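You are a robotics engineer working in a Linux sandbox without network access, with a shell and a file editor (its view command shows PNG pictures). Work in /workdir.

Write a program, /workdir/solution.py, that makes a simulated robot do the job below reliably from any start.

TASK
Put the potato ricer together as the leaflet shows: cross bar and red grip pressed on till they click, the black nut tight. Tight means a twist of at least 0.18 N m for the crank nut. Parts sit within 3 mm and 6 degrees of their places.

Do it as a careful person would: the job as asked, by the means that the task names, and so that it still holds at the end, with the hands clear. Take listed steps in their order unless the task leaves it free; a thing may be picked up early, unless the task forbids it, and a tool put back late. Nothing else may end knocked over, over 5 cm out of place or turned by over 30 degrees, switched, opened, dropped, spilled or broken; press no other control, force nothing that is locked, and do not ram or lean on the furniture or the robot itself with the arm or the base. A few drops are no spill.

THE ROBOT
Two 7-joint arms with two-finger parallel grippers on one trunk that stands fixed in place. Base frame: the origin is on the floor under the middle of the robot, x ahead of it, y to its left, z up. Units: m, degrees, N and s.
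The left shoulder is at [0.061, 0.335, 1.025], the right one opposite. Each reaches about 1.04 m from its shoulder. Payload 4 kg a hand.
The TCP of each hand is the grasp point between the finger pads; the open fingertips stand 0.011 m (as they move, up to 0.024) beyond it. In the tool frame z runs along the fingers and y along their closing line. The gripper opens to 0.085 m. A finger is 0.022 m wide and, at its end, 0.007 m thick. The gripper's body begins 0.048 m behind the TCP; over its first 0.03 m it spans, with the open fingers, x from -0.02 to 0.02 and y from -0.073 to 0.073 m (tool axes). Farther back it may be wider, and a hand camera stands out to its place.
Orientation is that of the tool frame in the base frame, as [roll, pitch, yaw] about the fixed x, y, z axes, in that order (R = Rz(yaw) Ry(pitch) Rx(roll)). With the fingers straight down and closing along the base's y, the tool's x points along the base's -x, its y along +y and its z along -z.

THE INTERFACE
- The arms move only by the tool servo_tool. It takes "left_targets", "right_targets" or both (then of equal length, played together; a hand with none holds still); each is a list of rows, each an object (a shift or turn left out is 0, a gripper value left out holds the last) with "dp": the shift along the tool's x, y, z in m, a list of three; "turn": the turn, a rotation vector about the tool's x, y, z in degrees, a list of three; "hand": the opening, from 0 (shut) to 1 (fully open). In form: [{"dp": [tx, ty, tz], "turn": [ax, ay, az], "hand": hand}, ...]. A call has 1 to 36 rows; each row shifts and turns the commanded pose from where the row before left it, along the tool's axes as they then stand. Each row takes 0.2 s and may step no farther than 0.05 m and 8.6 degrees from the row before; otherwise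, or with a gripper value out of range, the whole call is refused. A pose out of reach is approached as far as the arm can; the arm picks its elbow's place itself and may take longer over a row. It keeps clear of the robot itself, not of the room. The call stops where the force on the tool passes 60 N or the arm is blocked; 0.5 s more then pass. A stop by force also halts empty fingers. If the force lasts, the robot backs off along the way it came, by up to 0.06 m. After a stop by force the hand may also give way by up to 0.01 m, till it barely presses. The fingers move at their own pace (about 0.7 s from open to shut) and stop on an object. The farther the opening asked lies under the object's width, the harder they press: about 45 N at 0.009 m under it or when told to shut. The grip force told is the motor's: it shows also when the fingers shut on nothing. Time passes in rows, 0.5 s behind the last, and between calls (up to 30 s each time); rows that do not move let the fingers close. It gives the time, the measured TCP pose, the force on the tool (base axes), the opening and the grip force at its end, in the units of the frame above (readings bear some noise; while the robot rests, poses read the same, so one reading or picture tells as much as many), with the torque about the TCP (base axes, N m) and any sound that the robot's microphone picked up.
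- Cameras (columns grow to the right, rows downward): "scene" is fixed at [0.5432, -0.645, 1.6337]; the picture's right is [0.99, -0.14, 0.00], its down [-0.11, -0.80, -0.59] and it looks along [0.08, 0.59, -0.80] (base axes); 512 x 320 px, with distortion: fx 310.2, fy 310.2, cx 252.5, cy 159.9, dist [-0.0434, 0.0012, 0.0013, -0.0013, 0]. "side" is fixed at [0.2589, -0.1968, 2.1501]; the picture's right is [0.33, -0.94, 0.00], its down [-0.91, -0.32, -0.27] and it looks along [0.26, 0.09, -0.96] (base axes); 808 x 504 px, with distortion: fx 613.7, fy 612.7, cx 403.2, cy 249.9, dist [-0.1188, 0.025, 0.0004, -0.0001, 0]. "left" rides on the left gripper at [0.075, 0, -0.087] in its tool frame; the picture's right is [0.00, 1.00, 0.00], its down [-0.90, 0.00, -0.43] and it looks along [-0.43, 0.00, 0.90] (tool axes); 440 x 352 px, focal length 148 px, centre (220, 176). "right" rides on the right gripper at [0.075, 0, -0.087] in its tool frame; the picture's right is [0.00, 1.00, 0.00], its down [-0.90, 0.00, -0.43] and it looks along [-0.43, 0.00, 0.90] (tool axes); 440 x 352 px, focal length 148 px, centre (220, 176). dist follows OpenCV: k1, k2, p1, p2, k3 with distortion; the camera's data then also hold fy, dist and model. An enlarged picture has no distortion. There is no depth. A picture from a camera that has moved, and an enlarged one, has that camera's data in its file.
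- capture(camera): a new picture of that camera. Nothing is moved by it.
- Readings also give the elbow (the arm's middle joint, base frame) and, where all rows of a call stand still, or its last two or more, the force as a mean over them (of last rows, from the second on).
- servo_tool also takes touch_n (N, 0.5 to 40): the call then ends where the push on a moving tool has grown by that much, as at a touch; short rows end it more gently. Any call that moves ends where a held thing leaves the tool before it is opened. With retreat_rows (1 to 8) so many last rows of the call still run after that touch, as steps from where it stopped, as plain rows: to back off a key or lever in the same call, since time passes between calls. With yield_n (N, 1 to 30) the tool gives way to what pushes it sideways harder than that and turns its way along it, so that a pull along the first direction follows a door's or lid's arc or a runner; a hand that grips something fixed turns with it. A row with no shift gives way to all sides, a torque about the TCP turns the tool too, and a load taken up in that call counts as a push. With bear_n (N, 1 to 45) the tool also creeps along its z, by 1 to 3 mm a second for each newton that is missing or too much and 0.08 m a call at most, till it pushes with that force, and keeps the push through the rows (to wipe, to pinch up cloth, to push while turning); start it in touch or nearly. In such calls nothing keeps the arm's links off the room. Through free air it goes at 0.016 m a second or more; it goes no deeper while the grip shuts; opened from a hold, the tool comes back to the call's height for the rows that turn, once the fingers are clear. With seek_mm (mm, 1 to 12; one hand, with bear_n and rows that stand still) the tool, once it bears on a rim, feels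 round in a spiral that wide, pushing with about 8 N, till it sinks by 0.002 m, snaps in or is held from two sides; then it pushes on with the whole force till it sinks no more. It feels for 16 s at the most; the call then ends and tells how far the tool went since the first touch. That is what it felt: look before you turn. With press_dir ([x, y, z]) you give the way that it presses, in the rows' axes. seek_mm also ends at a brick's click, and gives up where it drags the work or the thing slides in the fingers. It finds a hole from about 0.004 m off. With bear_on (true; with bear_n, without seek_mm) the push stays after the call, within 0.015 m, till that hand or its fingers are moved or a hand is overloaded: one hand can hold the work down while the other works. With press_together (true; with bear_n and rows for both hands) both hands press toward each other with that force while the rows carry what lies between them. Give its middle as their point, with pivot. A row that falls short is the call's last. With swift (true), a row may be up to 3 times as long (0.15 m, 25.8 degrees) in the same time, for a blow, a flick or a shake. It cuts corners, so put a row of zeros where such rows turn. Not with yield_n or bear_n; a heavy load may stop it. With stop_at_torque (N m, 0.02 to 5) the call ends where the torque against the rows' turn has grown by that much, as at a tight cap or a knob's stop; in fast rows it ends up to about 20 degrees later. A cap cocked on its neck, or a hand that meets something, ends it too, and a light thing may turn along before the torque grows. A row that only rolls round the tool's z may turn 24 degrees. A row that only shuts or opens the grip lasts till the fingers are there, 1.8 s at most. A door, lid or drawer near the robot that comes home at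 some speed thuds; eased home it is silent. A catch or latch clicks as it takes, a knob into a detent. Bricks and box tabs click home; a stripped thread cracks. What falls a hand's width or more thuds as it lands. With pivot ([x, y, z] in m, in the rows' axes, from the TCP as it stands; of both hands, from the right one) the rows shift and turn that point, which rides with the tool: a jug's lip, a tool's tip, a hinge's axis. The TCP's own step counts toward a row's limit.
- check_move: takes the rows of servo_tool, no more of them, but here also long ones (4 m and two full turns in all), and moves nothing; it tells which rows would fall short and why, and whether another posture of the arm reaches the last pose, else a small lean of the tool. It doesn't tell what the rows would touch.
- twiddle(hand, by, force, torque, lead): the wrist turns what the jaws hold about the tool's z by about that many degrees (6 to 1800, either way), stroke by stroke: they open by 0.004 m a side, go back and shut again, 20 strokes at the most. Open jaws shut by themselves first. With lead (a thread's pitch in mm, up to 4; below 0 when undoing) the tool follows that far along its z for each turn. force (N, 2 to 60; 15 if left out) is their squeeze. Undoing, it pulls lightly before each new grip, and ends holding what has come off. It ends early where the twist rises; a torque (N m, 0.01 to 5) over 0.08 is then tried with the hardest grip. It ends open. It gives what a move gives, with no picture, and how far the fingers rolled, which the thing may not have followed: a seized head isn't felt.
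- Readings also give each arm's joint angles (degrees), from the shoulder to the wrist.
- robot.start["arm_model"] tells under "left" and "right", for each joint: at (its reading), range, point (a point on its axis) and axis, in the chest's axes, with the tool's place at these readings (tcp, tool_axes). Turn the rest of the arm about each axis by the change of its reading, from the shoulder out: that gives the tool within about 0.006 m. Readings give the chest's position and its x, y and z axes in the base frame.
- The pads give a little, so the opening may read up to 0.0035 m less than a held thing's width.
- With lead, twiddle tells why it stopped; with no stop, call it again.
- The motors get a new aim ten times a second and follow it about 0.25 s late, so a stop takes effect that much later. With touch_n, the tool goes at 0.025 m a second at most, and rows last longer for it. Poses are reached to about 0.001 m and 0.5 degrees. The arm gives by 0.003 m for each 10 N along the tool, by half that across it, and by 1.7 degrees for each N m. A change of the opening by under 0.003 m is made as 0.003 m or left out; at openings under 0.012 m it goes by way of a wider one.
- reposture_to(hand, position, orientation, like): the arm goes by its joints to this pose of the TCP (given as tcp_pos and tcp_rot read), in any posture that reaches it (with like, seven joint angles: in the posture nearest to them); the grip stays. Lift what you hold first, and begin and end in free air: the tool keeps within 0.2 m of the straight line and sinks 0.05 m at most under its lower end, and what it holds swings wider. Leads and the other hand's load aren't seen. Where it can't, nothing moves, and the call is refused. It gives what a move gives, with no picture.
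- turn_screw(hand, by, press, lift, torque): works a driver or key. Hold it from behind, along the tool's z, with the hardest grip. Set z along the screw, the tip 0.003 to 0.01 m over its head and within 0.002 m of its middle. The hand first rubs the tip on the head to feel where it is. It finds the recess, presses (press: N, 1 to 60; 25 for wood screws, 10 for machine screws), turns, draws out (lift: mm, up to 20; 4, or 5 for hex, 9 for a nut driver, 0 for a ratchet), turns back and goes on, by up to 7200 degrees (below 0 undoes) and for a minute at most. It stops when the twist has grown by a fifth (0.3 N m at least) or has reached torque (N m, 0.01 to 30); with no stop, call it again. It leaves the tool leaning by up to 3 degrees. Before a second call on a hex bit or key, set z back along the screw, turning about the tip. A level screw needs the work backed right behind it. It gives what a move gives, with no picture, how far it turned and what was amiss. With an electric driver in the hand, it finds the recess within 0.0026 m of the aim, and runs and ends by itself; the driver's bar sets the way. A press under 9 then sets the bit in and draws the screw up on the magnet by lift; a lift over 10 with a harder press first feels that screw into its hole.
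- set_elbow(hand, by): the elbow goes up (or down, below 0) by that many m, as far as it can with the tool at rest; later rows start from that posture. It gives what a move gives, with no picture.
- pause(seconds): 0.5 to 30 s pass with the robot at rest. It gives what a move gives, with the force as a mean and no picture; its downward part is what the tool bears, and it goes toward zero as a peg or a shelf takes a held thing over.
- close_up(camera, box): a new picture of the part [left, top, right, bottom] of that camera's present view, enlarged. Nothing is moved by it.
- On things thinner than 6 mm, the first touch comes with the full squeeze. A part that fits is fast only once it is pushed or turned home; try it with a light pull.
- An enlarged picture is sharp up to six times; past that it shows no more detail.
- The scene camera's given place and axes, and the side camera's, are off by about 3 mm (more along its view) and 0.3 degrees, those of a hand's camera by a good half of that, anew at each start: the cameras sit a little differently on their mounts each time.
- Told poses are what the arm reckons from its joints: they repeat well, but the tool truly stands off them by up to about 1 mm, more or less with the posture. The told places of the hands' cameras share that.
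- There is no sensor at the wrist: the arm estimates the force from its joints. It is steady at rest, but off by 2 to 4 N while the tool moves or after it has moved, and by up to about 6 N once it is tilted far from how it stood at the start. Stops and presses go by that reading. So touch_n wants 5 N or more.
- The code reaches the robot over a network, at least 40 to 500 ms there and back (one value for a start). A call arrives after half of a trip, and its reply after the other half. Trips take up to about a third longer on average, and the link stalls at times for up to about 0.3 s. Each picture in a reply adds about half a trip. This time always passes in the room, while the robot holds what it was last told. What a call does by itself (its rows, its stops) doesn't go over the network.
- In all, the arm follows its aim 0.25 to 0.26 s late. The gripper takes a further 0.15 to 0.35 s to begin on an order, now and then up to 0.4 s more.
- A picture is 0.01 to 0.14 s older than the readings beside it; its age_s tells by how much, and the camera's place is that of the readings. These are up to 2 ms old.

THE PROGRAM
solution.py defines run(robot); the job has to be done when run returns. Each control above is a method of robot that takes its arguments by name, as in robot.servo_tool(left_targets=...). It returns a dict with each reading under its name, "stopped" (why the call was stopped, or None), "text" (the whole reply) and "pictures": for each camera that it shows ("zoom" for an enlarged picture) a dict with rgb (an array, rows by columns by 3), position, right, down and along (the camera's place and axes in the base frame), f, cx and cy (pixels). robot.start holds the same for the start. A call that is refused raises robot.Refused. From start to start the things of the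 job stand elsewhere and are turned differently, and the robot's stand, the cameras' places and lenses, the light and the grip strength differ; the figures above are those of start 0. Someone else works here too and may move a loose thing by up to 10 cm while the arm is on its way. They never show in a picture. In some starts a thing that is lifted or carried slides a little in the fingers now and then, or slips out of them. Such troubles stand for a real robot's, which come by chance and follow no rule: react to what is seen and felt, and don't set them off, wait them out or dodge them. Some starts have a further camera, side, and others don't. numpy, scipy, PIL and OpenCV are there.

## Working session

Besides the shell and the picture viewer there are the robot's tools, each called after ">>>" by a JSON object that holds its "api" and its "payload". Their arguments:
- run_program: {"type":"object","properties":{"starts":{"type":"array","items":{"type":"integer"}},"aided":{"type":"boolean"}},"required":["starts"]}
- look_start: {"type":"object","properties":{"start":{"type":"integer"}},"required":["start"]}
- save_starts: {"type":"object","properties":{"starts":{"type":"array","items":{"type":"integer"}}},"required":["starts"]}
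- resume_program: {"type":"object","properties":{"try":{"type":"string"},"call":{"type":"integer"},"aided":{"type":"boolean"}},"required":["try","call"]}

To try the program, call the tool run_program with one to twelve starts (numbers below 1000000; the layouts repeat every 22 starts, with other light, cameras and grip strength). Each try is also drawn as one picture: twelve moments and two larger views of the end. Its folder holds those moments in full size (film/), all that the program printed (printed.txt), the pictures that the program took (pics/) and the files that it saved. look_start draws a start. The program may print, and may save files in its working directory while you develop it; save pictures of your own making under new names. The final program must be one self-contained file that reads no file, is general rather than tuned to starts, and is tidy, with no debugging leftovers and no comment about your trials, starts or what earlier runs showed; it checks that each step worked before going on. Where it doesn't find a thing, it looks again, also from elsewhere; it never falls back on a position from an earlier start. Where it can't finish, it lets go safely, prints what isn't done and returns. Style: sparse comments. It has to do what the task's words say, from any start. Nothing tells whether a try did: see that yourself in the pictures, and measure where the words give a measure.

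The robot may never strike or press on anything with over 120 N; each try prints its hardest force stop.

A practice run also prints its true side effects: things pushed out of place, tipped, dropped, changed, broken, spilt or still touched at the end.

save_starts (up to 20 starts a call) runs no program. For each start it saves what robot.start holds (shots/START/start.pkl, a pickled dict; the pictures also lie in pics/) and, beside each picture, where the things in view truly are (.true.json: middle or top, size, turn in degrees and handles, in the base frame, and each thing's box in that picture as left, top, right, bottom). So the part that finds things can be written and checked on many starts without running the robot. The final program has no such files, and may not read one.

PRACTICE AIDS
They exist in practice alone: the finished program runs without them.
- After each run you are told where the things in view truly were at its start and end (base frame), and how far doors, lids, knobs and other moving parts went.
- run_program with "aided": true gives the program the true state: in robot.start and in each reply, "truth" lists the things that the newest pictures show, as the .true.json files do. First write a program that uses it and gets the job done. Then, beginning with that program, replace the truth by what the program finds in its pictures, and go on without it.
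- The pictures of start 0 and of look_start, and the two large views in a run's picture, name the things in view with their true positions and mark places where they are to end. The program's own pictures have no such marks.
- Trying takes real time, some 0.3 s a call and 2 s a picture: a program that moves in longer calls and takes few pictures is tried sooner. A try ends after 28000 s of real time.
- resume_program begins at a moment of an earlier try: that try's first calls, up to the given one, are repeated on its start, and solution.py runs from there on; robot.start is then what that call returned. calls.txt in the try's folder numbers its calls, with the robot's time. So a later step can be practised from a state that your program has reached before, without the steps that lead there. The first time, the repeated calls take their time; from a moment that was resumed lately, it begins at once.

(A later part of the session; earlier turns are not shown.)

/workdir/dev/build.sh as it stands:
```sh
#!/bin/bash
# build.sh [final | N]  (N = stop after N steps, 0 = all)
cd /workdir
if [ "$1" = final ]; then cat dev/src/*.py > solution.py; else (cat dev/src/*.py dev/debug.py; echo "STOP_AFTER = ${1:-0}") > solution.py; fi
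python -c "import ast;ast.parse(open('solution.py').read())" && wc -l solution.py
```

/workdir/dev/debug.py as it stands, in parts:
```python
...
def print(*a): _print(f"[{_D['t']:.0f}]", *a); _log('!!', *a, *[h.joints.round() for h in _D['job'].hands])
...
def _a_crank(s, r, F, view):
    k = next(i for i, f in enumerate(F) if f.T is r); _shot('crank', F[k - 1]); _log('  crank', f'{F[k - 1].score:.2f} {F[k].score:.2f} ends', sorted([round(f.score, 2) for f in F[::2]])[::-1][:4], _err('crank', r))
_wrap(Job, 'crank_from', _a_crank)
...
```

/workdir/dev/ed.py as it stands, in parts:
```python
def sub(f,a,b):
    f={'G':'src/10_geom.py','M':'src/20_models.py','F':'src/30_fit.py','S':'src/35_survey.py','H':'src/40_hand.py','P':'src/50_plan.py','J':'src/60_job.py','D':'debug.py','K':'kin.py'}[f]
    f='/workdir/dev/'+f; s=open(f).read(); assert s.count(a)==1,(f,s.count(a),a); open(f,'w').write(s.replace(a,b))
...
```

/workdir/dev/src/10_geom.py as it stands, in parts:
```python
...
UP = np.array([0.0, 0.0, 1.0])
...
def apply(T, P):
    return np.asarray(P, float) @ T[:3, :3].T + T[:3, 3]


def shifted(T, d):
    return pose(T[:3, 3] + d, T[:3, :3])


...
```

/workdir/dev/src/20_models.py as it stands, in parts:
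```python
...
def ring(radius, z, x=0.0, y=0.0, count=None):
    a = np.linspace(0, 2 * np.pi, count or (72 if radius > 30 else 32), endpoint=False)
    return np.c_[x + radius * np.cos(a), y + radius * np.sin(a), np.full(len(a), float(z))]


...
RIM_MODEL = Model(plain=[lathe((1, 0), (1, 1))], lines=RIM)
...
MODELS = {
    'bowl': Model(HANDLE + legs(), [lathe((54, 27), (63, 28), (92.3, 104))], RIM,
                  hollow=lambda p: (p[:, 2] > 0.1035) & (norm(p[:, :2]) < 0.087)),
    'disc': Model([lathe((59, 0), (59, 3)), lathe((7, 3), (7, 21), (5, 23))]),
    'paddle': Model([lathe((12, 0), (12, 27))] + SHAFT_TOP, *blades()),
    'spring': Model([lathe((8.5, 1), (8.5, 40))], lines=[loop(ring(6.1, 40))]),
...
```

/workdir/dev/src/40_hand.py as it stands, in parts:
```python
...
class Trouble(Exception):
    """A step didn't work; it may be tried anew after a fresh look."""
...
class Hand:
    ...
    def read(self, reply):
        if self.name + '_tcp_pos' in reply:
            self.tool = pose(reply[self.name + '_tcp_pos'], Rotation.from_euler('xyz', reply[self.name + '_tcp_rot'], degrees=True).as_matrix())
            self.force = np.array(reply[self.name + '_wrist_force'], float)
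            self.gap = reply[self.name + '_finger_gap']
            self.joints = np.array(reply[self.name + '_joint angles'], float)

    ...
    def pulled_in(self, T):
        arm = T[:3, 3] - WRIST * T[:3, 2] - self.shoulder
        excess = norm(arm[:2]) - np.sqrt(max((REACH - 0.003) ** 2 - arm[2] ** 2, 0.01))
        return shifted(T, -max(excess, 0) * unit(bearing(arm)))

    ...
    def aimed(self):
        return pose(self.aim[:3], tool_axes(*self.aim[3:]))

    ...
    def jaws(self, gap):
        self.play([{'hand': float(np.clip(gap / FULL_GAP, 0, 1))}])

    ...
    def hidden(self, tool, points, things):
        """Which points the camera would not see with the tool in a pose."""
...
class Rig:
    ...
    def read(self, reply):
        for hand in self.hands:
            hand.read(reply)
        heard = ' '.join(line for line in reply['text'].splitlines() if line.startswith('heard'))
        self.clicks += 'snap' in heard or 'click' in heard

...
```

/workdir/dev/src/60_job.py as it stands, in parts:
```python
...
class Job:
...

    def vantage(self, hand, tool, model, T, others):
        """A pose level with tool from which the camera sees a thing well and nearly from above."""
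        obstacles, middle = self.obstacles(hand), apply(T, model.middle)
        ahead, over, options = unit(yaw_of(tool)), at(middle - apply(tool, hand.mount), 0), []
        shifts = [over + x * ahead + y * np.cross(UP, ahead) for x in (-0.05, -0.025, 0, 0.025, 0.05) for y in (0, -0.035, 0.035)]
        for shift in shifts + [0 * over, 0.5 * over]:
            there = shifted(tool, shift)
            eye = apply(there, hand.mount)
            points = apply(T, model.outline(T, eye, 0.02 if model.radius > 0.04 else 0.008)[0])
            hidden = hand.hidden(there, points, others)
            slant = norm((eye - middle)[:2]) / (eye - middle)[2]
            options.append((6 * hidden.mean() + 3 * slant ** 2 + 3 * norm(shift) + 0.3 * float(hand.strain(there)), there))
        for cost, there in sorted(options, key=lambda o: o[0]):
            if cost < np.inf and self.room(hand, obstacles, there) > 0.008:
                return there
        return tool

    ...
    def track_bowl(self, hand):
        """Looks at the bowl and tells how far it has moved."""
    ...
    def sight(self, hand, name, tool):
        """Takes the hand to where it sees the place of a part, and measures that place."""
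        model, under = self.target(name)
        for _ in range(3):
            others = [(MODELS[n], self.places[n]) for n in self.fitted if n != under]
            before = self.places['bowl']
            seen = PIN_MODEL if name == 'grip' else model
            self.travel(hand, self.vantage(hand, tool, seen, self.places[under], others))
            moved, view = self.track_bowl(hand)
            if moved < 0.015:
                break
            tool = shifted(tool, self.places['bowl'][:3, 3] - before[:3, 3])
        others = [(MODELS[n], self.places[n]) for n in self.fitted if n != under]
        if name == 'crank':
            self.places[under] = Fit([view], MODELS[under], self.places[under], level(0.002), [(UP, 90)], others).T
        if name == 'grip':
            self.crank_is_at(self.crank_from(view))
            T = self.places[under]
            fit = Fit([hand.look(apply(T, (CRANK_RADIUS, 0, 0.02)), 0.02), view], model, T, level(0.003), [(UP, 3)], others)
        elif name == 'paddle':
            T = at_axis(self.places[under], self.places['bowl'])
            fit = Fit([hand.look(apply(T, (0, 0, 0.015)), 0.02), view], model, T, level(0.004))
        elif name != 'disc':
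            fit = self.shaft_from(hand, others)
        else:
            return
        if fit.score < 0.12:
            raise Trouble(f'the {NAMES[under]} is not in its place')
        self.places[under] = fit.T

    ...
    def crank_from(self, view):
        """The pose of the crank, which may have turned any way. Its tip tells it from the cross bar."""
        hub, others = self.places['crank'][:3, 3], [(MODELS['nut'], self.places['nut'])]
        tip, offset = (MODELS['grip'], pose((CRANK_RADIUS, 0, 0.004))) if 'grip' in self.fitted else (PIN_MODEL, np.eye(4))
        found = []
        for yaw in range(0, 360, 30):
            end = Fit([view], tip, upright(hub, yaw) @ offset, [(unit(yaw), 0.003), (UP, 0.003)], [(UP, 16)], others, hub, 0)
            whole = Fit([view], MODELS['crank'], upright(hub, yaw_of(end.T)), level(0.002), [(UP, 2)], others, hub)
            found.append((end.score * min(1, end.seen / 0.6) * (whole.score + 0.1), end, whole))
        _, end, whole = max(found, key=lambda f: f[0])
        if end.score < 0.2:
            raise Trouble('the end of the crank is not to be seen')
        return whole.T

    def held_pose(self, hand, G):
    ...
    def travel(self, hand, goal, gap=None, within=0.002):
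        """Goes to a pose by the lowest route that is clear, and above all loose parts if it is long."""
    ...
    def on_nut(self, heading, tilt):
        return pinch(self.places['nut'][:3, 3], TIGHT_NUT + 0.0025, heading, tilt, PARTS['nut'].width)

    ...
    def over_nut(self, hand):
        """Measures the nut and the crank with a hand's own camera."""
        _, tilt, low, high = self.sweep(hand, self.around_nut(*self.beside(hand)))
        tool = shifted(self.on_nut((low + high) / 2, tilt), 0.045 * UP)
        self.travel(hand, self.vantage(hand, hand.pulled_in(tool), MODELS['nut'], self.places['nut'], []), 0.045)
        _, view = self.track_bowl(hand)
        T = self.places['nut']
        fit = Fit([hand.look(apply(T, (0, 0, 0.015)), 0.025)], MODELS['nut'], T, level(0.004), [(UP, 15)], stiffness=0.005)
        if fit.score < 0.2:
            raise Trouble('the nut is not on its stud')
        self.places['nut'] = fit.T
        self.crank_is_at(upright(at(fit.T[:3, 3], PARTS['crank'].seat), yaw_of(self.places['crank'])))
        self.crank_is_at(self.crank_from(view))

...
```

View /workdir/dev/m.png

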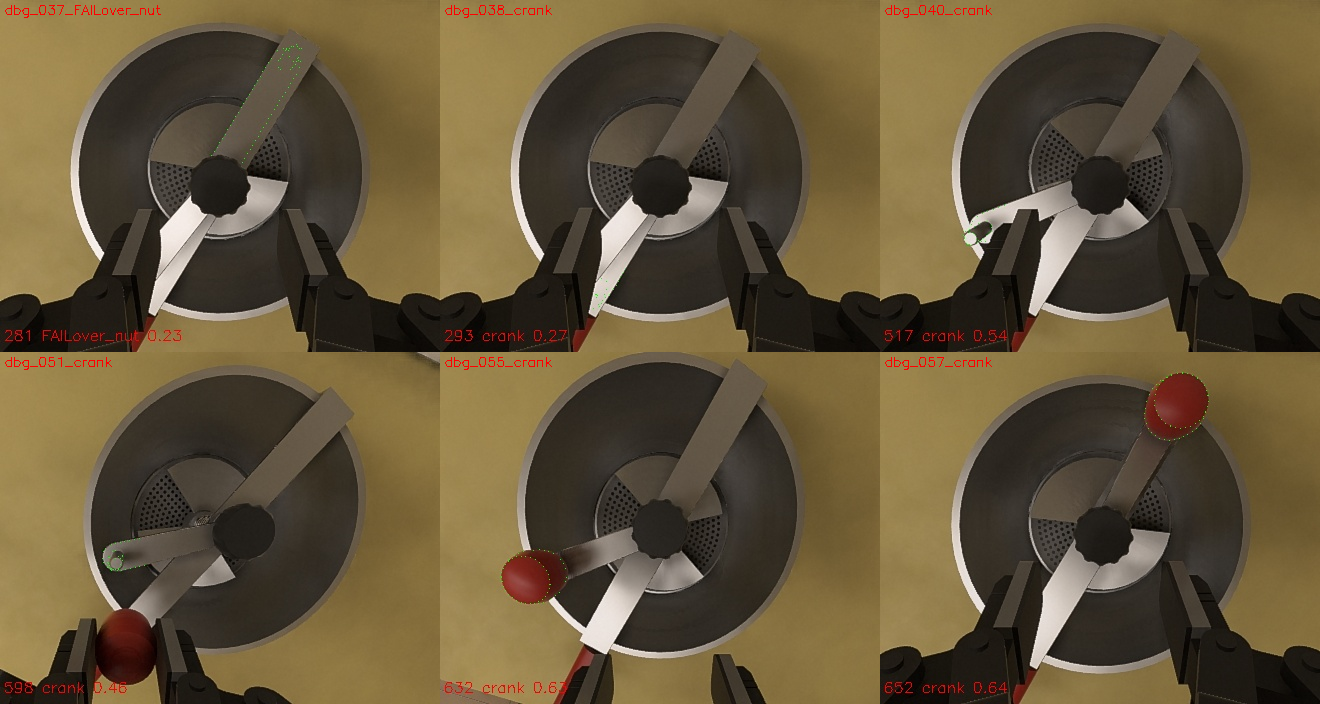

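```bash
cd /workdir; grep -h -E "\]   crank " runs/02[3-6]_*/log.txt | sed -e 's/(//g; s/)//g' | cut -c1-120
```

```text
[343|246]   crank 0.32 0.34 ends [0.32, 0.2, 0.15, 0.15] err [-3.  3.  3.] yaw -0.1 tilt 0.0/5 z [0.852, 0.888]
[525|351]   crank 0.47 0.50 ends [0.47, 0.18, 0.16, 0.16] err [-0.2 -0.1  0. ] yaw 0.1 tilt 0.0/0 z [0.859, 0.887]
[536|361]   crank 0.44 0.49 ends [0.44, 0.19, 0.17, 0.16] err [-0.8  0.8  0. ] yaw 0.4 tilt 0.0/0 z [0.858, 0.887]
[594|407]   crank 0.47 0.44 ends [0.47, 0.14, 0.14, 0.12] err [-1.1 -0.4  0. ] yaw -0.1 tilt 0.0/0 z [0.858, 0.887]
[623|438]   crank 0.51 0.27 ends [0.51, 0.2, 0.16, 0.16] err [-1.4  0.8  1. ] yaw -0.5 tilt 0.0/1 z [0.857, 0.887]
[638|448]   crank 0.64 0.26 ends [0.64, 0.21, 0.18, 0.17] err [-3.8 -1.2  1. ] yaw -3.0 tilt 0.0/1 z [0.857, 0.887]
[246|214]   crank 0.45 0.47 ends [0.45, 0.21, 0.19, 0.13] err [ 3.  -2.4  3. ] yaw 0.0 tilt 0.0/5 z [0.852, 0.888]
[416|305]   crank 0.52 0.51 ends [0.52, 0.2, 0.19, 0.15] err [ 0.4 -1.1  0. ] yaw -0.1 tilt 0.0/0 z [0.859, 0.887]
[429|315]   crank 0.52 0.53 ends [0.52, 0.19, 0.18, 0.13] err [0.5 0.4 0. ] yaw -0.1 tilt 0.0/0 z [0.859, 0.887]
[492|367]   crank 0.49 0.40 ends [0.49, 0.18, 0.14, 0.13] err [-0.3  1.6 -0. ] yaw 1.7 tilt 0.0/0 z [0.859, 0.887]
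[523|395]   crank 0.52 0.26 ends [0.52, 0.17, 0.17, 0.17] err [-0.2  0.2  1. ] yaw -0.5 tilt 0.0/1 z [0.857, 0.887]
[537|405]   crank 0.62 0.21 ends [0.62, 0.15, 0.15, 0.15] err [-0.1 -0.2  1. ] yaw 1.5 tilt 0.0/1 z [0.857, 0.887]
[278|213]   crank 0.32 0.40 ends [0.32, 0.19, 0.19, 0.19] err [-3.3  2.   3. ] yaw -0.4 tilt 0.0/5 z [0.852, 0.888]
[489|326]   crank 0.40 0.44 ends [0.4, 0.19, 0.19, 0.15] err [0.1 2.7 0. ] yaw 0.5 tilt 0.0/0 z [0.859, 0.887]
[503|336]   crank 0.35 0.38 ends [0.35, 0.23, 0.21, 0.2] err [-0.6  2.1  0. ] yaw 1.0 tilt 0.0/0 z [0.859, 0.887]
[550|372]   crank 0.31 0.33 ends [0.31, 0.2, 0.17, 0.16] err [-0.6  1.9  0. ] yaw 1.4 tilt 0.0/0 z [0.859, 0.887]
[581|398]   crank 0.62 0.27 ends [0.62, 0.62, 0.15, 0.15] err [-0.7  0.7  1. ] yaw 0.9 tilt 0.0/1 z [0.857, 0.887]
[595|408]   crank 0.63 0.27 ends [0.63, 0.14, 0.14, 0.14] err [-1.5 -0.3  1. ] yaw 0.6 tilt 0.0/1 z [0.857, 0.887]
[267|219]   crank 0.48 0.47 ends [0.48, 0.24, 0.18, 0.13] err [ 2.8 -2.3  3. ] yaw -0.6 tilt 0.0/5 z [0.852, 0.888]
[472|323]   crank 0.54 0.52 ends [0.54, 0.52, 0.24, 0.2] err [1.  1.6 0. ] yaw -0.0 tilt 0.0/0 z [0.859, 0.887]
[486|333]   crank 0.51 0.52 ends [0.51, 0.25, 0.19, 0.13] err [1.6 0.4 0. ] yaw -0.2 tilt 0.0/0 z [0.858, 0.887]
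[566|385]   crank 0.44 0.39 ends [0.44, 0.18, 0.17, 0.15] err [ 0.4 -0.1  0. ] yaw 0.1 tilt 0.0/0 z [0.858, 0.887]
[595|415]   crank 0.52 0.28 ends [0.52, 0.2, 0.18, 0.16] err [-0.7 -0.5  1. ] yaw -0.3 tilt 0.0/1 z [0.857, 0.887]
[618|434]   crank 0.58 0.22 ends [0.58, 0.17, 0.16, 0.16] err [-1.1 -1.5  1. ] yaw 1.0 tilt 0.0/1 z [0.857, 0.887]
[642|453]   crank 0.61 0.20 ends [0.61, 0.17, 0.16, 0.16] err [ 0.1 -1.3  1. ] yaw 0.9 tilt 0.0/1 z [0.857, 0.887]
[656|463]   crank 0.61 0.24 ends [0.61, 0.17, 0.16, 0.15] err [-0.3 -2.   1. ] yaw 1.4 tilt 0.0/1 z [0.857, 0.887]
[374|263]   crank 0.48 0.47 ends [0.48, 0.21, 0.19, 0.13] err [ 2.7 -1.2  3. ] yaw -1.1 tilt 0.0/5 z [0.852, 0.888]
[575|365]   crank 0.50 0.50 ends [0.5, 0.22, 0.17, 0.16] err [0.4 3.2 0. ] yaw -0.1 tilt 0.0/0 z [0.859, 0.887]
[588|375]   crank 0.54 0.53 ends [0.54, 0.22, 0.17, 0.14] err [1.6 1.4 0. ] yaw 0.4 tilt 0.0/1 z [0.858, 0.887]
[656|424]   crank 0.45 0.46 ends [0.45, 0.16, 0.15, 0.14] err [ 0.3  0.8 -0. ] yaw -0.0 tilt 0.0/1 z [0.858, 0.887]
[685|452]   crank 0.54 0.27 ends [0.54, 0.18, 0.17, 0.15] err [-1.1  1.4  1. ] yaw -0.4 tilt 0.0/1 z [0.857, 0.887]
[700|462]   crank 0.67 0.24 ends [0.67, 0.18, 0.16, 0.15] err [-1.8 -0.1  1. ] yaw 1.2 tilt 0.0/1 z [0.857, 0.887]
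[346|204]   crank 0.45 0.48 ends [0.45, 0.21, 0.18, 0.13] err [ 3.8 -2.   3. ] yaw -0.4 tilt 0.0/5 z [0.852, 0.888]
[630|342]   crank 0.44 0.51 ends [0.44, 0.42, 0.22, 0.15] err [-0.3  1.5  0. ] yaw 0.6 tilt 0.0/0 z [0.859, 0.887]
[648|353]   crank 0.33 0.36 ends [0.33, 0.23, 0.2, 0.14] err [-0.4 -0.1  1. ] yaw 1.7 tilt 0.0/0 z [0.858, 0.887]
[721|390]   crank 0.28 0.36 ends [0.28, 0.16, 0.15, 0.12] err [-1.1 -0.1  1. ] yaw 2.4 tilt 0.0/0 z [0.858, 0.887]
[758|418]   crank 0.61 0.24 ends [0.61, 0.12, 0.11, 0.11] err [ 0.4 -0.5  1. ] yaw 0.5 tilt 0.0/1 z [0.857, 0.887]
[777|431]   crank 0.55 0.32 ends [0.55, 0.17, 0.14, 0.14] err [ 0.3 -0.9  1. ] yaw 1.6 tilt 0.0/1 z [0.857, 0.887]
[304|238]   crank 0.35 0.38 ends [0.35, 0.21, 0.2, 0.14] err [-2.7  2.5  3. ] yaw -0.6 tilt 0.0/5 z [0.852, 0.888]
[491|334]   crank 0.50 0.52 ends [0.5, 0.5, 0.21, 0.18] err [ 0.1 -1.6  0. ] yaw -0.8 tilt 0.0/0 z [0.859, 0.887]
[502|344]   crank 0.49 0.50 ends [0.49, 0.19, 0.18, 0.15] err [ 0.4 -0.5  0. ] yaw -0.0 tilt 0.0/0 z [0.859, 0.887]
[592|416]   crank 0.41 0.36 ends [0.41, 0.15, 0.14, 0.13] err [ 0.  -0.4 -0. ] yaw -0.8 tilt 0.0/0 z [0.859, 0.887]
[617|442]   crank 0.57 0.23 ends [0.57, 0.57, 0.19, 0.15] err [-1.   0.6  1. ] yaw 0.1 tilt 0.0/1 z [0.857, 0.887]
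[633|454]   crank 0.59 0.21 ends [0.59, 0.54, 0.16, 0.15] err [-1.2 -1.4  1. ] yaw -0.2 tilt 0.0/1 z [0.857, 0.887]
[293|214]   crank 0.27 0.25 ends [0.27, 0.16, 0.13, 0.1] err [-1.2 -5.4  3. ] yaw 9.1 tilt 0.0/6 z [0.851, 0.888]
[517|335]   crank 0.54 0.47 ends [0.54, 0.24, 0.16, 0.12] err [ 0.7 -2.1  0. ] yaw -1.3 tilt 0.0/0 z [0.859, 0.887]
[598|391]   crank 0.46 0.39 ends [0.46, 0.46, 0.16, 0.15] err [ 0.1 -1.1 -0. ] yaw -1.2 tilt 0.0/0 z [0.859, 0.887]
[632|419]   crank 0.63 0.24 ends [0.63, 0.18, 0.16, 0.12] err [-1.1  0.4  1. ] yaw -0.5 tilt 0.0/1 z [0.857, 0.887]
[652|430]   crank 0.64 0.29 ends [0.64, 0.2, 0.18, 0.18] err [0.4 0.3 1. ] yaw 0.8 tilt 0.0/1 z [0.857, 0.887]
[238|203]   crank 0.55 0.50 ends [0.55, 0.16, 0.13, 0.11] err [ 0.7 -1.9  3. ] yaw -0.6 tilt 0.0/5 z [0.852, 0.888]
[475|340]   crank 0.33 0.39 ends [0.33, 0.17, 0.14, 0.13] err [-0.7 -0.8  0. ] yaw -0.0 tilt 0.0/0 z [0.859, 0.887]
[544|392]   crank 0.33 0.36 ends [0.33, 0.32, 0.15, 0.12] err [0.1 1.1 0. ] yaw 0.2 tilt 0.0/0 z [0.859, 0.887]
[580|424]   crank 0.56 0.24 ends [0.56, 0.56, 0.13, 0.13] err [ 0.2 -0.6  1. ] yaw 0.5 tilt 0.0/1 z [0.857, 0.887]
[594|434]   crank 0.59 0.19 ends [0.59, 0.15, 0.1, 0.09] err [-0.1 -0.8  1. ] yaw -0.0 tilt 0.0/1 z [0.858, 0.887]
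```

```bash
cd /workdir; cat dev/kin.py | head -220; cat dev/ed.py
```

```text
"""kinematics-only run of the whole job: python kin.py [-v] [-m seed] layouts..."""
import lib; from lib import *
import copy,builtins
args=sys.argv[1:]; V='-v' in args; args=[a for a in args if a!='-v']
seed=None; LIE=[]
if '-m' in args: i=args.index('-m'); seed=int(args[i+1]); del args[i:i+2]
if '-l' in args: i=args.index('-l'); LIE=args[i+1].split(','); del args[i:i+2]
W={}
class FR:
    class Refused(Exception): pass
    def __init__(s,st): s.start=st
class FFit:
    def __init__(s,views,model,T,*a,**k): s.T,s.score,s.seen=T,.6,1
lib.Fit=FFit
def servo(rig,a):
    job=W['job']
    for h in rig.hands:
        for r in a.get(h.name+'_targets',[]):
            W['t']+=.2*max(1,norm(np.array(r.get('dp',[0,0,0])))/.005 if 'touch_n' in a else 1)
            T=h.tool@pose(r.get('dp',(0,0,0)),Rotation.from_rotvec(r.get('turn',(0,0,0)),degrees=True).as_matrix())
            assert norm(np.array(r.get('dp',[0,0,0])))<=(.15 if a.get('swift') else .05) and norm(np.array(r.get('turn',[0,0,0])))<=(25.8 if a.get('swift') else 8.6),r
            if 'touch_n' in a:
                stop=W.get('floor')
                if h.held and W['floor'] is not None and (T@h.held[1])[2,3]<W['floor']-1e-4 and T[2,3]<h.tool[2,3]-1e-4:
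                    h.tool=shifted(T,(T-h.tool)[:3,3]/(T-h.tool)[2,3]*(W['floor']-(T@h.held[1])[2,3])); return 'touch'
            h.tool=T; L=norm(T[:3,3]-WRIST*T[:3,2]-h.shoulder); W['L']=max(W['L'],L)
            if 'hand' in r: h.gap=r['hand']*.085 or W.get('width',0); W['t']+=1
            if W['free']:
                W['room']=min(W['room'],(job.room(h,W['free'][h.name],T),W['step']))
    W['t']+=.8
    if 'bear_n' in a and a['bear_n']>20: rig.clicks+=1
Rig.servo=servo
Hand.can=lambda s,p:all(norm(T[:3,3]-WRIST*T[:3,2]-s.shoulder)<.733 for T in p)
Hand.calibrate=lambda s:True
Hand.picture=lambda s,b:None
def interpret(s,views):
    for n,T in W['P'].items():
        if n not in s.places: s.places[n]=T
    s.leaflet,s.table_room=W['leaf'],lambda p:np.minimum(p[:,0]-.46,.62-np.abs(p[:,1])); return list(s.places)
Job.interpret=interpret
Job.inspect=lambda s,h,n,f:s.places[n]
Job.confirm=lambda s,n:True
Job.crank_from=lambda s,v:s.places['crank']
Job.held_pose=lambda s,h,G:(G,0)
def wrapm(cls,name,pre,post=None):
    f=getattr(cls,name)
    def g(s,*a,**k):
        pre(s,*a,**k)
        try: r=f(s,*a,**k)
        finally:
            if post: post(s)
        return r
    setattr(cls,name,g)
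def _take(s,n,m):
    W['width']=m.grasp.width; W['floor']=None; a=tool_angles(m.grasp.tool[:3,:3],0)
    W['o']+=f" {m.hand.name[0]}{a[1]:.0f}{'R' if abs(a[2])>3 else ''}:{m.cost:.0f}"+('s' if norm(m.slide) else '')
    if V: print(n,m.grasp.tool[:3,3],a.round(),m.goal[:3,3],tool_angles((m.goal@inverse(s.places[n])@m.grasp.tool)[:3,:3],0).round())
wrapm(Job,'take',_take,lambda s:W.update(width=0))
wrapm(Job,'insert',lambda s,h,g:W.update(floor=g[2,3]))
wrapm(Job,'set_down',lambda s,h,g:W.update(floor=g[2,3]))
wrapm(Job,'grasp_nut',lambda s,h:W.update(width=.029),lambda s:W.update(width=0))
wrapm(Job,'travel',lambda s,h,*a,**k:W.update(free={h.name:s.obstacles(h)}),lambda s:W.update(free=None))
def _att(s,name,action): W['step']=name or getattr(action,'__name__','press'); W['o']+=f" |{W['step'][:2]}" if name else ''
wrapm(Job,'attempt',_att)
def _stroke(s,hand,stop,tilt,low,high,t,tw):
    if not s.__dict__.get('said'): W['o']+=f" [{hand.name[0]}{tilt} {high-low:.0f}]"; s.said=1
    s.swing(hand,high,tilt,23); s.swing(hand,low,tilt,16); s.wound+=999; return [.4]
Job.stroke=_stroke
lib.print=lambda *a:W.update(o=W['o']+('' if 'together' in a[0] else ' !!'+a[0][-45:]))
def setup(s):
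    L=tname(layout(s%22)); P={n:tpose(n,t) for n,t in L.items()}
    P['grip']=upright(at(L['grip']['centre'],0),L['grip']['yaw'])@resting('grip',tipped(83))
    leaf=(Model(plain=[[(x, y, z) for x, z in ((-3, 0), (178, 272), (250, 0)) for y in (-200,200)]]),upright((max(.89,*[apply(T,MODELS[n].corners)[:,0].max()+.03 for n,T in P.items() if abs(T[1,3])<.22]),0,TABLE),0))
    rng=np.random.default_rng([seed or 0,s])
    for n in PARTS:
        if seed is None and n not in LIE: continue
        O=Obstacles([(MODELS[m],T) for m,T in P.items() if m!=n]+[leaf])
        for _ in range(40):
            c=apply(P[n],MODELS[n].middle); d=unit(rng.uniform(0,360))*rng.uniform(0,.1 if seed else .03)
            T=shifted(turned(P[n],c,UP,rng.uniform(-20,20)),d)
            if n in LIE: T=upright(at(c+d,0),rng.uniform(0,360))@resting(n,RESTS[n][1][0])
            if O.part_room(n,T)>.015 and apply(T,MODELS[n].corners)[:,0].min()>.47 and norm((c+d-P['bowl'][:3,3])[:2])>.1 and min(norm((c+d)[:2]-[.06,y]) for y in(.335,-.335))<.84: P[n]=T; break
    return P,leaf
if __name__=='__main__':
  for s in [int(a) for a in args] or range(22):
    P,leaf=setup(s); t0=time.time()
    job=Job(FR(pickle.load(open(f'/workdir/shots/{s%22}/start.pkl','rb'))))
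    W.update(job=job,P=P,leaf=leaf,o=f'{s:2d}',t=0,L=0,room=(1,''),free=None,floor=None,width=0)
    job.run()
    builtins.print(W['o'][:330],f"|| room {W['room'][0]*1000:.0f} {W['room'][1]} L{W['L']:.3f} t{W['t']:.0f} cpu{time.time()-t0:.0f}",flush=True)
def sub(f,a,b):
    f={'G':'src/10_geom.py','M':'src/20_models.py','F':'src/30_fit.py','S':'src/35_survey.py','H':'src/40_hand.py','P':'src/50_plan.py','J':'src/60_job.py','D':'debug.py','K':'kin.py'}[f]
    f='/workdir/dev/'+f; s=open(f).read(); assert s.count(a)==1,(f,s.count(a),a); open(f,'w').write(s.replace(a,b))
def between(f,a,b,new):
    g={'G':'src/10_geom.py','M':'src/20_models.py','F':'src/30_fit.py','S':'src/35_survey.py','H':'src/40_hand.py','P':'src/50_plan.py','J':'src/60_job.py','D':'debug.py','K':'kin.py'}[f]
    s=open('/workdir/dev/'+g).read(); i=s.index(a); j=s.index(b,i); sub(f,s[i:j],new)
```

```bash
cd /workdir/dev; cat > /tmp/e.py <<'EOF'
from ed import *
sub('J','''    def vantage(self, hand, tool, model, T, others):
        """A pose level with tool from which the camera sees a thing well and nearly from above."""''','''    def vantage(self, hand, tool, model, T, others, also=None):
        """A pose level with tool from which the camera sees a thing well and nearly from above, and also some points."""''')
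sub('J','''            hidden = hand.hidden(there, points, others)
''','''            hidden = hand.hidden(there, points, others).mean() + (0 if also is None else 0.3 * hand.hidden(there, also, []).mean())
''')
sub('J','6 * hidden.mean() + 3 * slant','6 * hidden + 3 * slant')
sub('J','''            self.crank_is_at(self.crank_from(view))
            T = self.places[under]''','''            self.find_crank(hand, view)
            T = self.places[under]''')
sub('J','''        """The pose of the crank, which may have turned any way. Its tip tells it from the cross bar."""''','''        """The pose of the crank, which may have turned any way, and a score. Its tip tells it from the cross bar."""''')
sub('J','''        if end.score < 0.2:
            raise Trouble('the end of the crank is not to be seen')
        return whole.T
''','''        return whole.T, end.score

    def find_crank(self, hand, view):
        T, score = self.crank_from(view)
        if score < 0.3:
            self.travel(hand, self.vantage(hand, hand.aimed(), RIM_MODEL, self.places['bowl'], []))
            T, score = max((T, score), self.crank_from(self.track_bowl(hand)[1]), key=lambda found: found[1])
        if score < 0.22:
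            raise Trouble('the end of the crank is not to be seen')
        self.crank_is_at(T)
''')
sub('J','''        tool = shifted(self.on_nut((low + high) / 2, tilt), 0.045 * UP)
        self.travel(hand, self.vantage(hand, hand.pulled_in(tool), MODELS['nut'], self.places['nut'], []), 0.045)
''','''        tool = hand.pulled_in(shifted(self.on_nut((low + high) / 2, tilt), 0.045 * UP))
        end = apply(self.places['crank'], ring(12, 20, x=72) / 1000)
        hand.jaws(0.045)
        self.travel(hand, self.vantage(hand, tool, MODELS['nut'], self.places['nut'], [], end))
''')
sub('J','''        self.crank_is_at(self.crank_from(view))

    def crank_is_at''','''        self.find_crank(hand, view)

    def crank_is_at''')
sub('D','''    k = next(i for i, f in enumerate(F) if f.T is r); _shot''','''    r = r[0]; k = next(i for i, f in enumerate(F) if f.T is r); _shot''')
sub('K',"Job.crank_from=lambda s,v:s.places['crank']","Job.crank_from=lambda s,v:(s.places['crank'],.6)")
EOF
python /tmp/e.py 2>&1 || (cp /tmp/e.py ./e_tmp.py; python e_tmp.py; rm e_tmp.py); python kin.py 4 8 11
```

```text
Traceback (most recent call last):
  File "/tmp/e.py", line 1, in <module>
    from ed import *
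ModuleNotFoundError: No module named 'ed'
 4 |di r10:1 |pa r10:0 |sp r10:0 |ba r20:1 |cr l10:0 |nu r10:0 [l0 200] |gr r65:26 r-20:7 r-0:0 || room 3 grip L0.731 t336 cpu11
 8 |di r10:0 |pa r10:0 |sp r20:0 |ba l30:1 |cr l30:2 |nu r20:0 [r7 140] |gr l30:14 l-20:7 r10:0 || room 11 press L0.736 t336 cpu5
11 |di r20:1 |pa r20:1 |sp r20:0 |ba l20:1 |cr l20:1 |nu r20:0 [l21 140] |gr l10:13 l-20:8 r20:0 || room 11 press L0.726 t309 cpu5
```

```bash
cd /workdir/dev; cat > an.py <<'EOF'
"""anomalies of a run: python an.py NNN"""
import sys,glob,re
for d in sorted(glob.glob(f'/workdir/runs/{sys.argv[1]}_start*')):
    try: L=open(d+'/log.txt').read().replace('(','').replace(')','').splitlines()
    except OSError: continue
    print('==',d.split('/')[-1]); st=[]
    for l in L:
        b=l.split('] ',1)[1].strip() if '] ' in l else l; t=l.split(']')[0]+']'
        f=lambda p:[float(x) for x in re.findall(p,b)]
        if b.startswith('stroke'): st.append(b.split('post')[0][12:]); continue
        show=False
        if b.startswith('!!'): show='together' not in b and 'clicks' not in b; b=b.split('[')[0]
        elif b.startswith(('fail','cannot')) or ' NO' in b or 'Error' in l or 'File' in l: show=True
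        elif b.startswith('*'): show='heard: snap' not in b and 'went since' not in b
        elif b.startswith('bear') and 'seek' in b: show=True; b='seek h'+b.split(' h ')[-1]
        elif b.startswith('crank'): show=f(r'crank ([\d.]+)')[0]<.3
        elif b.startswith('sight'): show=f(r' ([\d.]+) seen')[0]<.2
        elif b.startswith('nut '): show=f(r'nut \w+ ([\d.]+)')[0]<.28
        elif b.startswith('bowl'): show=f(r'score ([\d.]+)')[0]<.35 or f(r'moved ([\d.]+)')[0]>6
        elif b.startswith('inspect'): show=f(r' ([\d.]+) seen')[0]<.25
        elif b.startswith('plan'): show=f(r'cost ([\d.]+)')[0]>18
        elif b.startswith('held'): show=f(r'gain ([-\d.]+)')[0]>.12
        elif b.startswith('calib'): show=f(r'calib \w+ ([\d.]+)')[0]<.4
        if show: print(t,b[:140])
    print('   nut:',' '.join(st[-2:]))
EOF
python an.py 026; cd ..; dev/build.sh 0
```

```text
== 026_start19
[36|18] held disc 0.53 gain 0.14 gap 0.0135 d [-0.8  0.   1.4] rot -0.7 | nominal err [-0.1  0.3 -0.5] yaw -166.0 tilt 0.0/0 z [0.74, 0.763]
[66|26] seek h-2.1
[69|29] held disc 0.52 gain 0.18 gap 0.0135 d [-1.1  0.  -0.4] rot -0.8 | nominal err [ 0.3 -0.1 -1.6] yaw -169.9 tilt 0.6/0 z [0.77, 0.793]
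[701|378] * repostured left [ -63.   39. -103.   99. -127.  -74.  136.] [ 12.   4.  17. 101.  -4.  54.   6.] 0.000500000000000167, 0.10000000000000382
[721|390] crank 0.28 0.36 ends [0.28, 0.16, 0.15, 0.12] err [-1.1 -0.1  1. ] yaw 2.4 tilt 0.0/0 z [0.858, 0.887]
   nut:  2378 [0.16 0.28 0.34]   2438 [0.31 0.33 0.41] 
== 026_start22
[159|121] held bar 0.61 gain 0.27 gap 0.022 d [-0.3 -0.   5.1] rot -4.8 | nominal err [-0.8 -0.5  4.2] yaw -179.9 tilt 0.3/5 z [0.746, 0.787]
[257|191] seek h-0.3
[521|362] held grip 0.54 gain 0.16 gap 0.0276 d [0.2 0.4 1.4] rot 2.3 | nominal err [-0.1 -0.7  1. ] yaw 12.1 tilt 83.0/85 z [0.738, 0.769]
[545|380] * stopped in row 6 left hand: the held thing left the tool; the commanded pose is now the measured one
[547|381] !! Trying again: the red grip slipped out of the left hand. 
   nut:  2340 [0.14 0.19 0.22 0.27 0.3  0.3  0.36]   2360 [0.37] 
== 026_start30
[42|26] held disc 0.50 gain 0.13 gap 0.0136 d [-1.2  0.2  1.8] rot -1.1 | nominal err [-0.1  0.3  0.5] yaw -106.1 tilt 0.1/0 z [0.77, 0.793]
[118|81] held spring 0.41 gain 0.13 gap 0.0172 d [-1.1  0.2  1.5] rot -1.5 | nominal err [-0.4 -0.1 -1.5] yaw -54.0 tilt 0.0/0 z [0.74, 0.781]
[281|205] fail over_nut [0.0, 0.13, 0.09, 0.07, 0.14, 0.23]
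[281|205] !! Trying again: the end of the crank is not to be seen. 
[293|214] crank 0.27 0.25 ends [0.27, 0.16, 0.13, 0.1] err [-1.2 -5.4  3. ] yaw 9.1 tilt 0.0/6 z [0.851, 0.888]
[564|370] held grip 0.45 gain 0.29 gap 0.0272 d [0.6 0.3 0. ] rot -3.5 | nominal err [-0.4  0.7  1. ] yaw 73.3 tilt 83.0/85 z [0.734, 0.772]
   nut:  2308 [0.12 0.18 0.21 0.26 0.34]   2328 [0.34] 
== 026_start33
[66|52] held paddle 0.42 gain 0.15 gap 0.0101 d [-0.4 -0.4 -1.4] rot -0.6 | nominal err [ 1.  -0.3  0.5] yaw -179.8 tilt 0.0/0 z [0.74, 0.849]
[513|372] held grip 0.55 gain 0.18 gap 0.0273 d [ 0.3  0.1 -0.4] rot -3.1 | nominal err [-0.5 -0.5  1. ] yaw -73.1 tilt 83.0/85 z [0.734, 0.772]
[558|400] seek h-1.0
   nut:  2300 [0.18 0.23 0.31 0.37]   2320 [0.44] 
1904 solution.py
```

>>> {"api": "run_program", "payload": {"starts": [12,14,15,17], "aided": true}}

```text
start 12: the program ran to its end; ended at 616 s after 436 calls; force stops 0; side effects: none; picture: runs/027_start12/film.png
truly, at the start (base frame, m): ricer bowl middle [0.648, 0.05, 0.792], turned -90.0 degrees; sieve disc middle [0.626, -0.217, 0.751], turned 86.0 degrees; pressing paddle middle [0.779, -0.28, 0.794], turned 102.0 degrees; coil spring middle [0.846, -0.397, 0.76], turned -133.0 degrees; crank arm middle [0.726, 0.275, 0.754], turned 11.0 degrees; cross bar middle [0.616, 0.33, 0.752], turned 107.0 degrees; crank nut middle [0.62, -0.382, 0.749], turned 132.0 degrees; crank grip middle [0.776, 0.396, 0.753], turned 153.0 degrees
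truly, at the end (base frame, m): ricer bowl middle [0.648, 0.05, 0.792], turned -90.0 degrees; sieve disc middle [0.656, 0.0, 0.781], turned 100.0 degrees; pressing paddle middle [0.657, 0.0, 0.828], turned 83.0 degrees; coil spring middle [0.657, 0.0, 0.822], turned -173.0 degrees; crank arm middle [0.657, -0.035, 0.872], turned -89.0 degrees; cross bar middle [0.657, 0.0, 0.845], turned 90.0 degrees; crank nut middle [0.657, -0.002, 0.88], turned -74.0 degrees; crank grip middle [0.658, -0.072, 0.883], turned 104.0 degrees
[610] The potato ricer is put together.
[616] clicks 2 twist 0.4 cpu 50

start 14: the program ran to its end; ended at 779 s after 442 calls; force stops 0; side effects: none; picture: runs/027_start14/film.png
truly, at the start (base frame, m): ricer bowl middle [0.672, 0.12, 0.792], turned -88.0 degrees; sieve disc middle [0.565, -0.146, 0.751], turned 108.0 degrees; pressing paddle middle [0.726, -0.25, 0.794], turned -110.0 degrees; coil spring middle [0.595, -0.358, 0.76], turned 138.0 degrees; crank arm middle [0.846, 0.379, 0.754], turned 8.0 degrees; cross bar middle [0.565, 0.396, 0.752], turned 114.0 degrees; crank nut middle [0.616, -0.276, 0.749], turned -35.0 degrees; crank grip middle [0.673, 0.455, 0.753], turned 30.0 degrees
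truly, at the end (base frame, m): ricer bowl middle [0.669, 0.122, 0.792], turned -90.0 degrees; sieve disc middle [0.677, 0.072, 0.781], turned 136.0 degrees; pressing paddle middle [0.677, 0.071, 0.827], turned -99.0 degrees; coil spring middle [0.677, 0.071, 0.822], turned 109.0 degrees; crank arm middle [0.677, 0.037, 0.872], turned -91.0 degrees; cross bar middle [0.678, 0.072, 0.845], turned 90.0 degrees; crank nut middle [0.677, 0.07, 0.88], turned 103.0 degrees; crank grip middle [0.676, 0.0, 0.883], turned 13.0 degrees
[773] The potato ricer is put together.
[779] clicks 2 twist 0.33 cpu 46

start 15: the program ran to its end; ended at 609 s after 418 calls; force stops 0; side effects: none; picture: runs/027_start15/film.png
truly, at the start (base frame, m): ricer bowl middle [0.711, -0.01, 0.792], turned 180.0 degrees; sieve disc middle [0.579, -0.216, 0.751], turned -59.0 degrees; pressing paddle middle [0.737, -0.179, 0.794], turned 0.0 degrees; coil spring middle [0.667, -0.356, 0.76], turned 5.0 degrees; crank arm middle [0.714, 0.279, 0.754], turned -29.0 degrees; cross bar middle [0.67, 0.141, 0.752], turned 173.0 degrees; crank nut middle [0.566, -0.33, 0.749], turned 164.0 degrees; crank grip middle [0.66, 0.39, 0.753], turned -137.0 degrees
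truly, at the end (base frame, m): ricer bowl middle [0.702, -0.012, 0.792], turned 180.0 degrees; sieve disc middle [0.653, -0.02, 0.781], turned -47.0 degrees; pressing paddle middle [0.652, -0.02, 0.827], turned 170.0 degrees; coil spring middle [0.652, -0.02, 0.822], turned -124.0 degrees; crank arm middle [0.618, -0.019, 0.872], turned 178.0 degrees; cross bar middle [0.652, -0.02, 0.845], turned 179.0 degrees; crank nut middle [0.651, -0.02, 0.88], turned -115.0 degrees; crank grip middle [0.581, -0.017, 0.883], turned 101.0 degrees
[192] Trying again: the nut slipped out of the left hand.
[605] The potato ricer is put together.
[609] clicks 2 twist 0.43 cpu 45

start 17: the program ran to its end; ended at 643 s after 460 calls; force stops 0; side effects: none; picture: runs/027_start17/film.png
truly, at the start (base frame, m): ricer bowl middle [0.679, 0.122, 0.792], turned -97.0 degrees; sieve disc middle [0.629, -0.142, 0.751], turned -125.0 degrees; pressing paddle middle [0.575, -0.317, 0.794], turned -81.0 degrees; coil spring middle [0.803, -0.308, 0.76], turned 118.0 degrees; crank arm middle [0.522, 0.307, 0.754], turned 88.0 degrees; cross bar middle [0.66, 0.262, 0.752], turned -50.0 degrees; crank nut middle [0.504, -0.069, 0.749], turned 108.0 degrees; crank grip middle [0.644, 0.421, 0.753], turned 132.0 degrees
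truly, at the end (base frame, m): ricer bowl middle [0.679, 0.121, 0.792], turned -97.0 degrees; sieve disc middle [0.681, 0.072, 0.781], turned -105.0 degrees; pressing paddle middle [0.681, 0.071, 0.828], turned 75.0 degrees; coil spring middle [0.681, 0.071, 0.822], turned -130.0 degrees; crank arm middle [0.677, 0.036, 0.872], turned -98.0 degrees; cross bar middle [0.681, 0.071, 0.845], turned -97.0 degrees; crank nut middle [0.681, 0.07, 0.88], turned 65.0 degrees; crank grip middle [0.672, 0.0, 0.883], turned 129.0 degrees
[32] Trying again: the sieve disc slipped out of the left hand.
[640] The potato ricer is put together.
[643] clicks 2 twist 0.4 cpu 53
```

```bash
cd /workdir/dev; python an.py 027
```

```text
== 027_start12
[510|342] held grip 0.47 gain 0.17 gap 0.0277 d [ 0.5 -0.2  0.4] rot -1.5 | nominal err [-0.9  0.5  1. ] yaw 6.2 tilt 83.0/85 z [0.738, 0.769]
[528|357] held grip 0.55 gain 0.32 gap 0.0273 d [ 0.5 -0.3 -0. ] rot -3.4 | nominal err [-0.6 -0.5  1. ] yaw 72.7 tilt 83.0/85 z [0.734, 0.772]
   nut:  2370 [0.21 0.45]   2410 [0.32 0.4 ] 
== 027_start14
[70|28] seek h-1.7
[190|96] seek h-1.4
[346|198] held nut 0.36 gain 0.13 gap 0.0295 d [-1.4 -0.4  2.2] rot 0.9 | nominal err [-0.3 -0.8  0. ] yaw 41.7 tilt 0.0/0 z [0.74, 0.758]
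[648|347] crank 0.28 0.32 ends [0.28, 0.2, 0.19, 0.14] err [-1.8  0.6  1. ] yaw 0.7 tilt 0.0/0 z [0.858, 0.887]
[651|349] crank 0.28 0.30 ends [0.28, 0.2, 0.19, 0.13] err [-1.3  0.7  1. ] yaw 0.6 tilt 0.0/0 z [0.858, 0.887]
   nut:  2459 [0.25 0.32 0.37]   2479 [0.33] 
== 027_start15
[168|121] seek h2.8
[190|139] * stopped in row 1 left hand: the held thing left the tool; the commanded pose is now the measured one
[192|140] !! Trying again: the nut slipped out of the left hand. 
[518|338] held grip 0.51 gain 0.19 gap 0.0277 d [ 0.3  0.3 -0.3] rot -3.2 | nominal err [-0.4 -0.2  1. ] yaw 1.6 tilt 83.0/85 z [0.738, 0.769]
[563|366] seek h-1.5
   nut:  2376 [0.2  0.49]   2396 [0.43] 
== 027_start17
[30|19] * stopped in row 1 left hand: the held thing left the tool; the commanded pose is now the measured one
[32|20] !! Trying again: the sieve disc slipped out of the left hand. 
[58|36] held disc 0.50 gain 0.14 gap 0.014 d [-1.2  0.1  1.2] rot 0.1 | nominal err [-0.1 -0.5 -0.5] yaw 121.0 tilt 0.0/0 z [0.74, 0.763]
[165|115] seek h-1.3
[542|374] held grip 0.48 gain 0.20 gap 0.0276 d [ 0.6 -0.5 -0.4] rot -2.7 | nominal err [-0.1  0.7 -0. ] yaw 45.3 tilt 83.0/85 z [0.737, 0.771]
[564|389] held grip 0.55 gain 0.16 gap 0.0271 d [-1.1 -0.1  0.2] rot -0.1 | nominal err [ 0.8 -0.  -0.7] yaw 4.0 tilt 0.0/0 z [0.74, 0.779]
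[598|407] * repostured left [ -66.   29.  -94.   99. -138.  -66.  145.] [-20.   5. -18. 100.   0.  53.   3.] 0.0007681145747869569, 0.3241125092920583
   nut:  2379 [0.11 0.17 0.2  0.25 0.32 0.25 0.36]   2399 [0.4] 
```

```bash
cd /workdir; sed -e 's/(//g; s/)//g' runs/027_start15/log.txt | awk -F'[][|]' '$2>=140 && $2<=200' | grep -v truth | cut -c1-200; echo; sed -e 's/(//g; s/)//g' runs/027_start14/log.txt | awk -F'[][|]' '($2>=45 && $2<=80) || ($2>=170 && $2<=200)' | grep -v truth| cut -c1-200
```

```text
[146|111]   held bar 0.55 gain 0.01 gap 0.0221 d [-0.6  0.3  1.1] rot 0.9 | nominal err [ 0.2 -0.1 -0. ] yaw 0.4 tilt 0.0/0 z [0.74, 0.764]
[150|114]   bowl moved 0.6 score 0.46 err [-1.9  0.8] yaw 0.0 tilt 0.0/0 z [0.74, 0.844]
[150|115]   sight paddle 0.21 seen 1.00 d [-0.5  0.1] err [-0.5  0.2  0.5] yaw 1.4 tilt 0.0/0 z [0.773, 0.882]
[150|116]   held bar 0.48 gain -0.00 gap 0.0221 d [-0.9  0.4  1.6] rot 1.0 | nominal err [-0.5 -0.2 -0.7] yaw 0.1 tilt 0.3/0 z [0.883, 0.908]
[154|119]    aligned [-0.04  0.05  0.2 ] 0.34deg
[158|120]    feel True f [ 0.7 -1.6  0.4] h 3.1
[168|121]    * the left tool went since the first touch: [-0.0076, -0.0012, -0.0003] | stopped in row 4 left hand: it sank and bears again, or is held from two sides; the commanded pose is now th
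[168|121]    bear 10 {'seek_mm': 3} f [-2.  -1.3  2.6] h 2.8
[168|122]   held bar 0.51 gain 0.07 gap 0.0221 d [-1.8  0.5  2. ] rot -1.2 | nominal err [-0.8 -0.1  2.8] yaw 0.4 tilt 0.8/0 z [0.834, 0.858]
[170|123]    bear 18 {} f [-7.2  1.2 16.7] h 1.1
[180|132]    aligned [-0.22 -0.21  0.35] 0.28deg
[182|133]    feel True f [0.6 0.3 1.8] [ 0.6572 -0.0215  0.884 ]
[184|134]    bear 22 {} f [-5.   3.8 21.8] [ 0.6571 -0.0217  0.8833]
[186|135]    * heard: snap
[186|135]    bear 32 {} f [-10.7   8.3  32.4] [ 0.6567 -0.0213  0.8824]
[190|139]    * stopped in row 1 left hand: the held thing left the tool; the commanded pose is now the measured one
[192|140] !! Trying again: the nut slipped out of the left hand. [ 36.  53.  11.  50.  -7.  68. -13.] [ -2.   4.   2. 100.  -2.  54.   5.]
[196|145] survey 4 {'bowl': [0.652, -0.019], -180, 0, 'crank': [0.684, 0.295], -30, 0, 'grip': [0.675, 0.402], 40, 83, 'nut': [0.567, -0.33], 0, 0}
[196|149] survey 4 {'bowl': [0.652, -0.019], -180, 0, 'crank': [0.684, 0.295], -29, 0, 'grip': [0.675, 0.402], 40, 83, 'nut': [0.567, -0.33], -3, 0}
[196|150]   ident left crank [0.46, 0.46, 0.29, 0.29] 0.46 seen 1.00 err [ 0.6 -0.9  0. ] yaw -0.1 tilt 0.0/0 z [0.74, 0.768]
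[196|150] plan crank left cost 0.2 FINAL [0.684 0.295 0.768] [-29.  10.   0.] -> [ 0.652 -0.02   0.859] [-30.  10.   0.] slide [0. 0.]

[50|26]    aligned [-0.9   0.11  0.5 ] 0.21deg
[52|27]    feel True f [-0.7  1.6  2.6] h 3.9
[70|28]    * the left tool went since the first touch: [-0.0029, 0.0019, -0.0015]
[70|28]    bear 10 {'seek_mm': 3} f [ 0.2 -0.1  7.6] h -1.7
[71|30]   held disc 0.45 gain 0.10 gap 0.0137 d [-1.3  0.2 -1.1] rot -2.0 | nominal err [ 0.9  0.1 -1.2] yaw -102.9 tilt 0.5/0 z [0.77, 0.793]
[73|31]    bear 8 {} f [-0.5  0.1  8.8] h 0.0
[175|94]    aligned [ 0.23 -0.37  0.3 ] 0.58deg
[178|95]    feel True f [-1.  -0.4  3.2] h 56.5
[190|96]    * the right tool went since the first touch: [-0.0004, -0.0053, -0.0578] | stopped in row 4 right hand: it sank and bears again, or is held from two sides; the commanded pose is now t
[190|96]    bear 10 {'seek_mm': 3} f [-0.5  1.6  2.6] h -1.4
[190|97]   held spring 0.29 gain 0.03 gap 0.0169 d [-2.7 -0.1  2. ] rot -8.5 | nominal err [ 0.  -1.5 -1.9] yaw -139.9 tilt 1.0/0 z [0.801, 0.842]
[193|98]    bear 8 {} f [-2.4 -0.3  8. ] h -1.4
```

```bash
cd /workdir; sed -n 136,142p runs/027_start15/calls.txt | cut -c1-250; sed -n 17,22p runs/027_start17/calls.txt | cut -c1-250;  sed -n 376,383p runs/026_start22/calls.txt | cut -c1-250
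```

```text
136 178.2 s servo_tool
137 179.3 s servo_tool
138 180.1 s servo_tool
139 181.9 s servo_tool
140 183.8 s servo_tool
141 186.2 s servo_tool
142 187.7 s servo_tool
17 23.3 s servo_tool
18 25.9 s servo_tool
19 26.7 s servo_tool
20 28.2 s servo_tool
21 28.3 s close_up
22 29.7 s servo_tool
376 522.1 s servo_tool
377 526.7 s servo_tool
378 526.8 s close_up
379 527.9 s servo_tool
380 529.4 s servo_tool
381 530.5 s servo_tool
382 531.3 s servo_tool
383 531.4 s check_move
```

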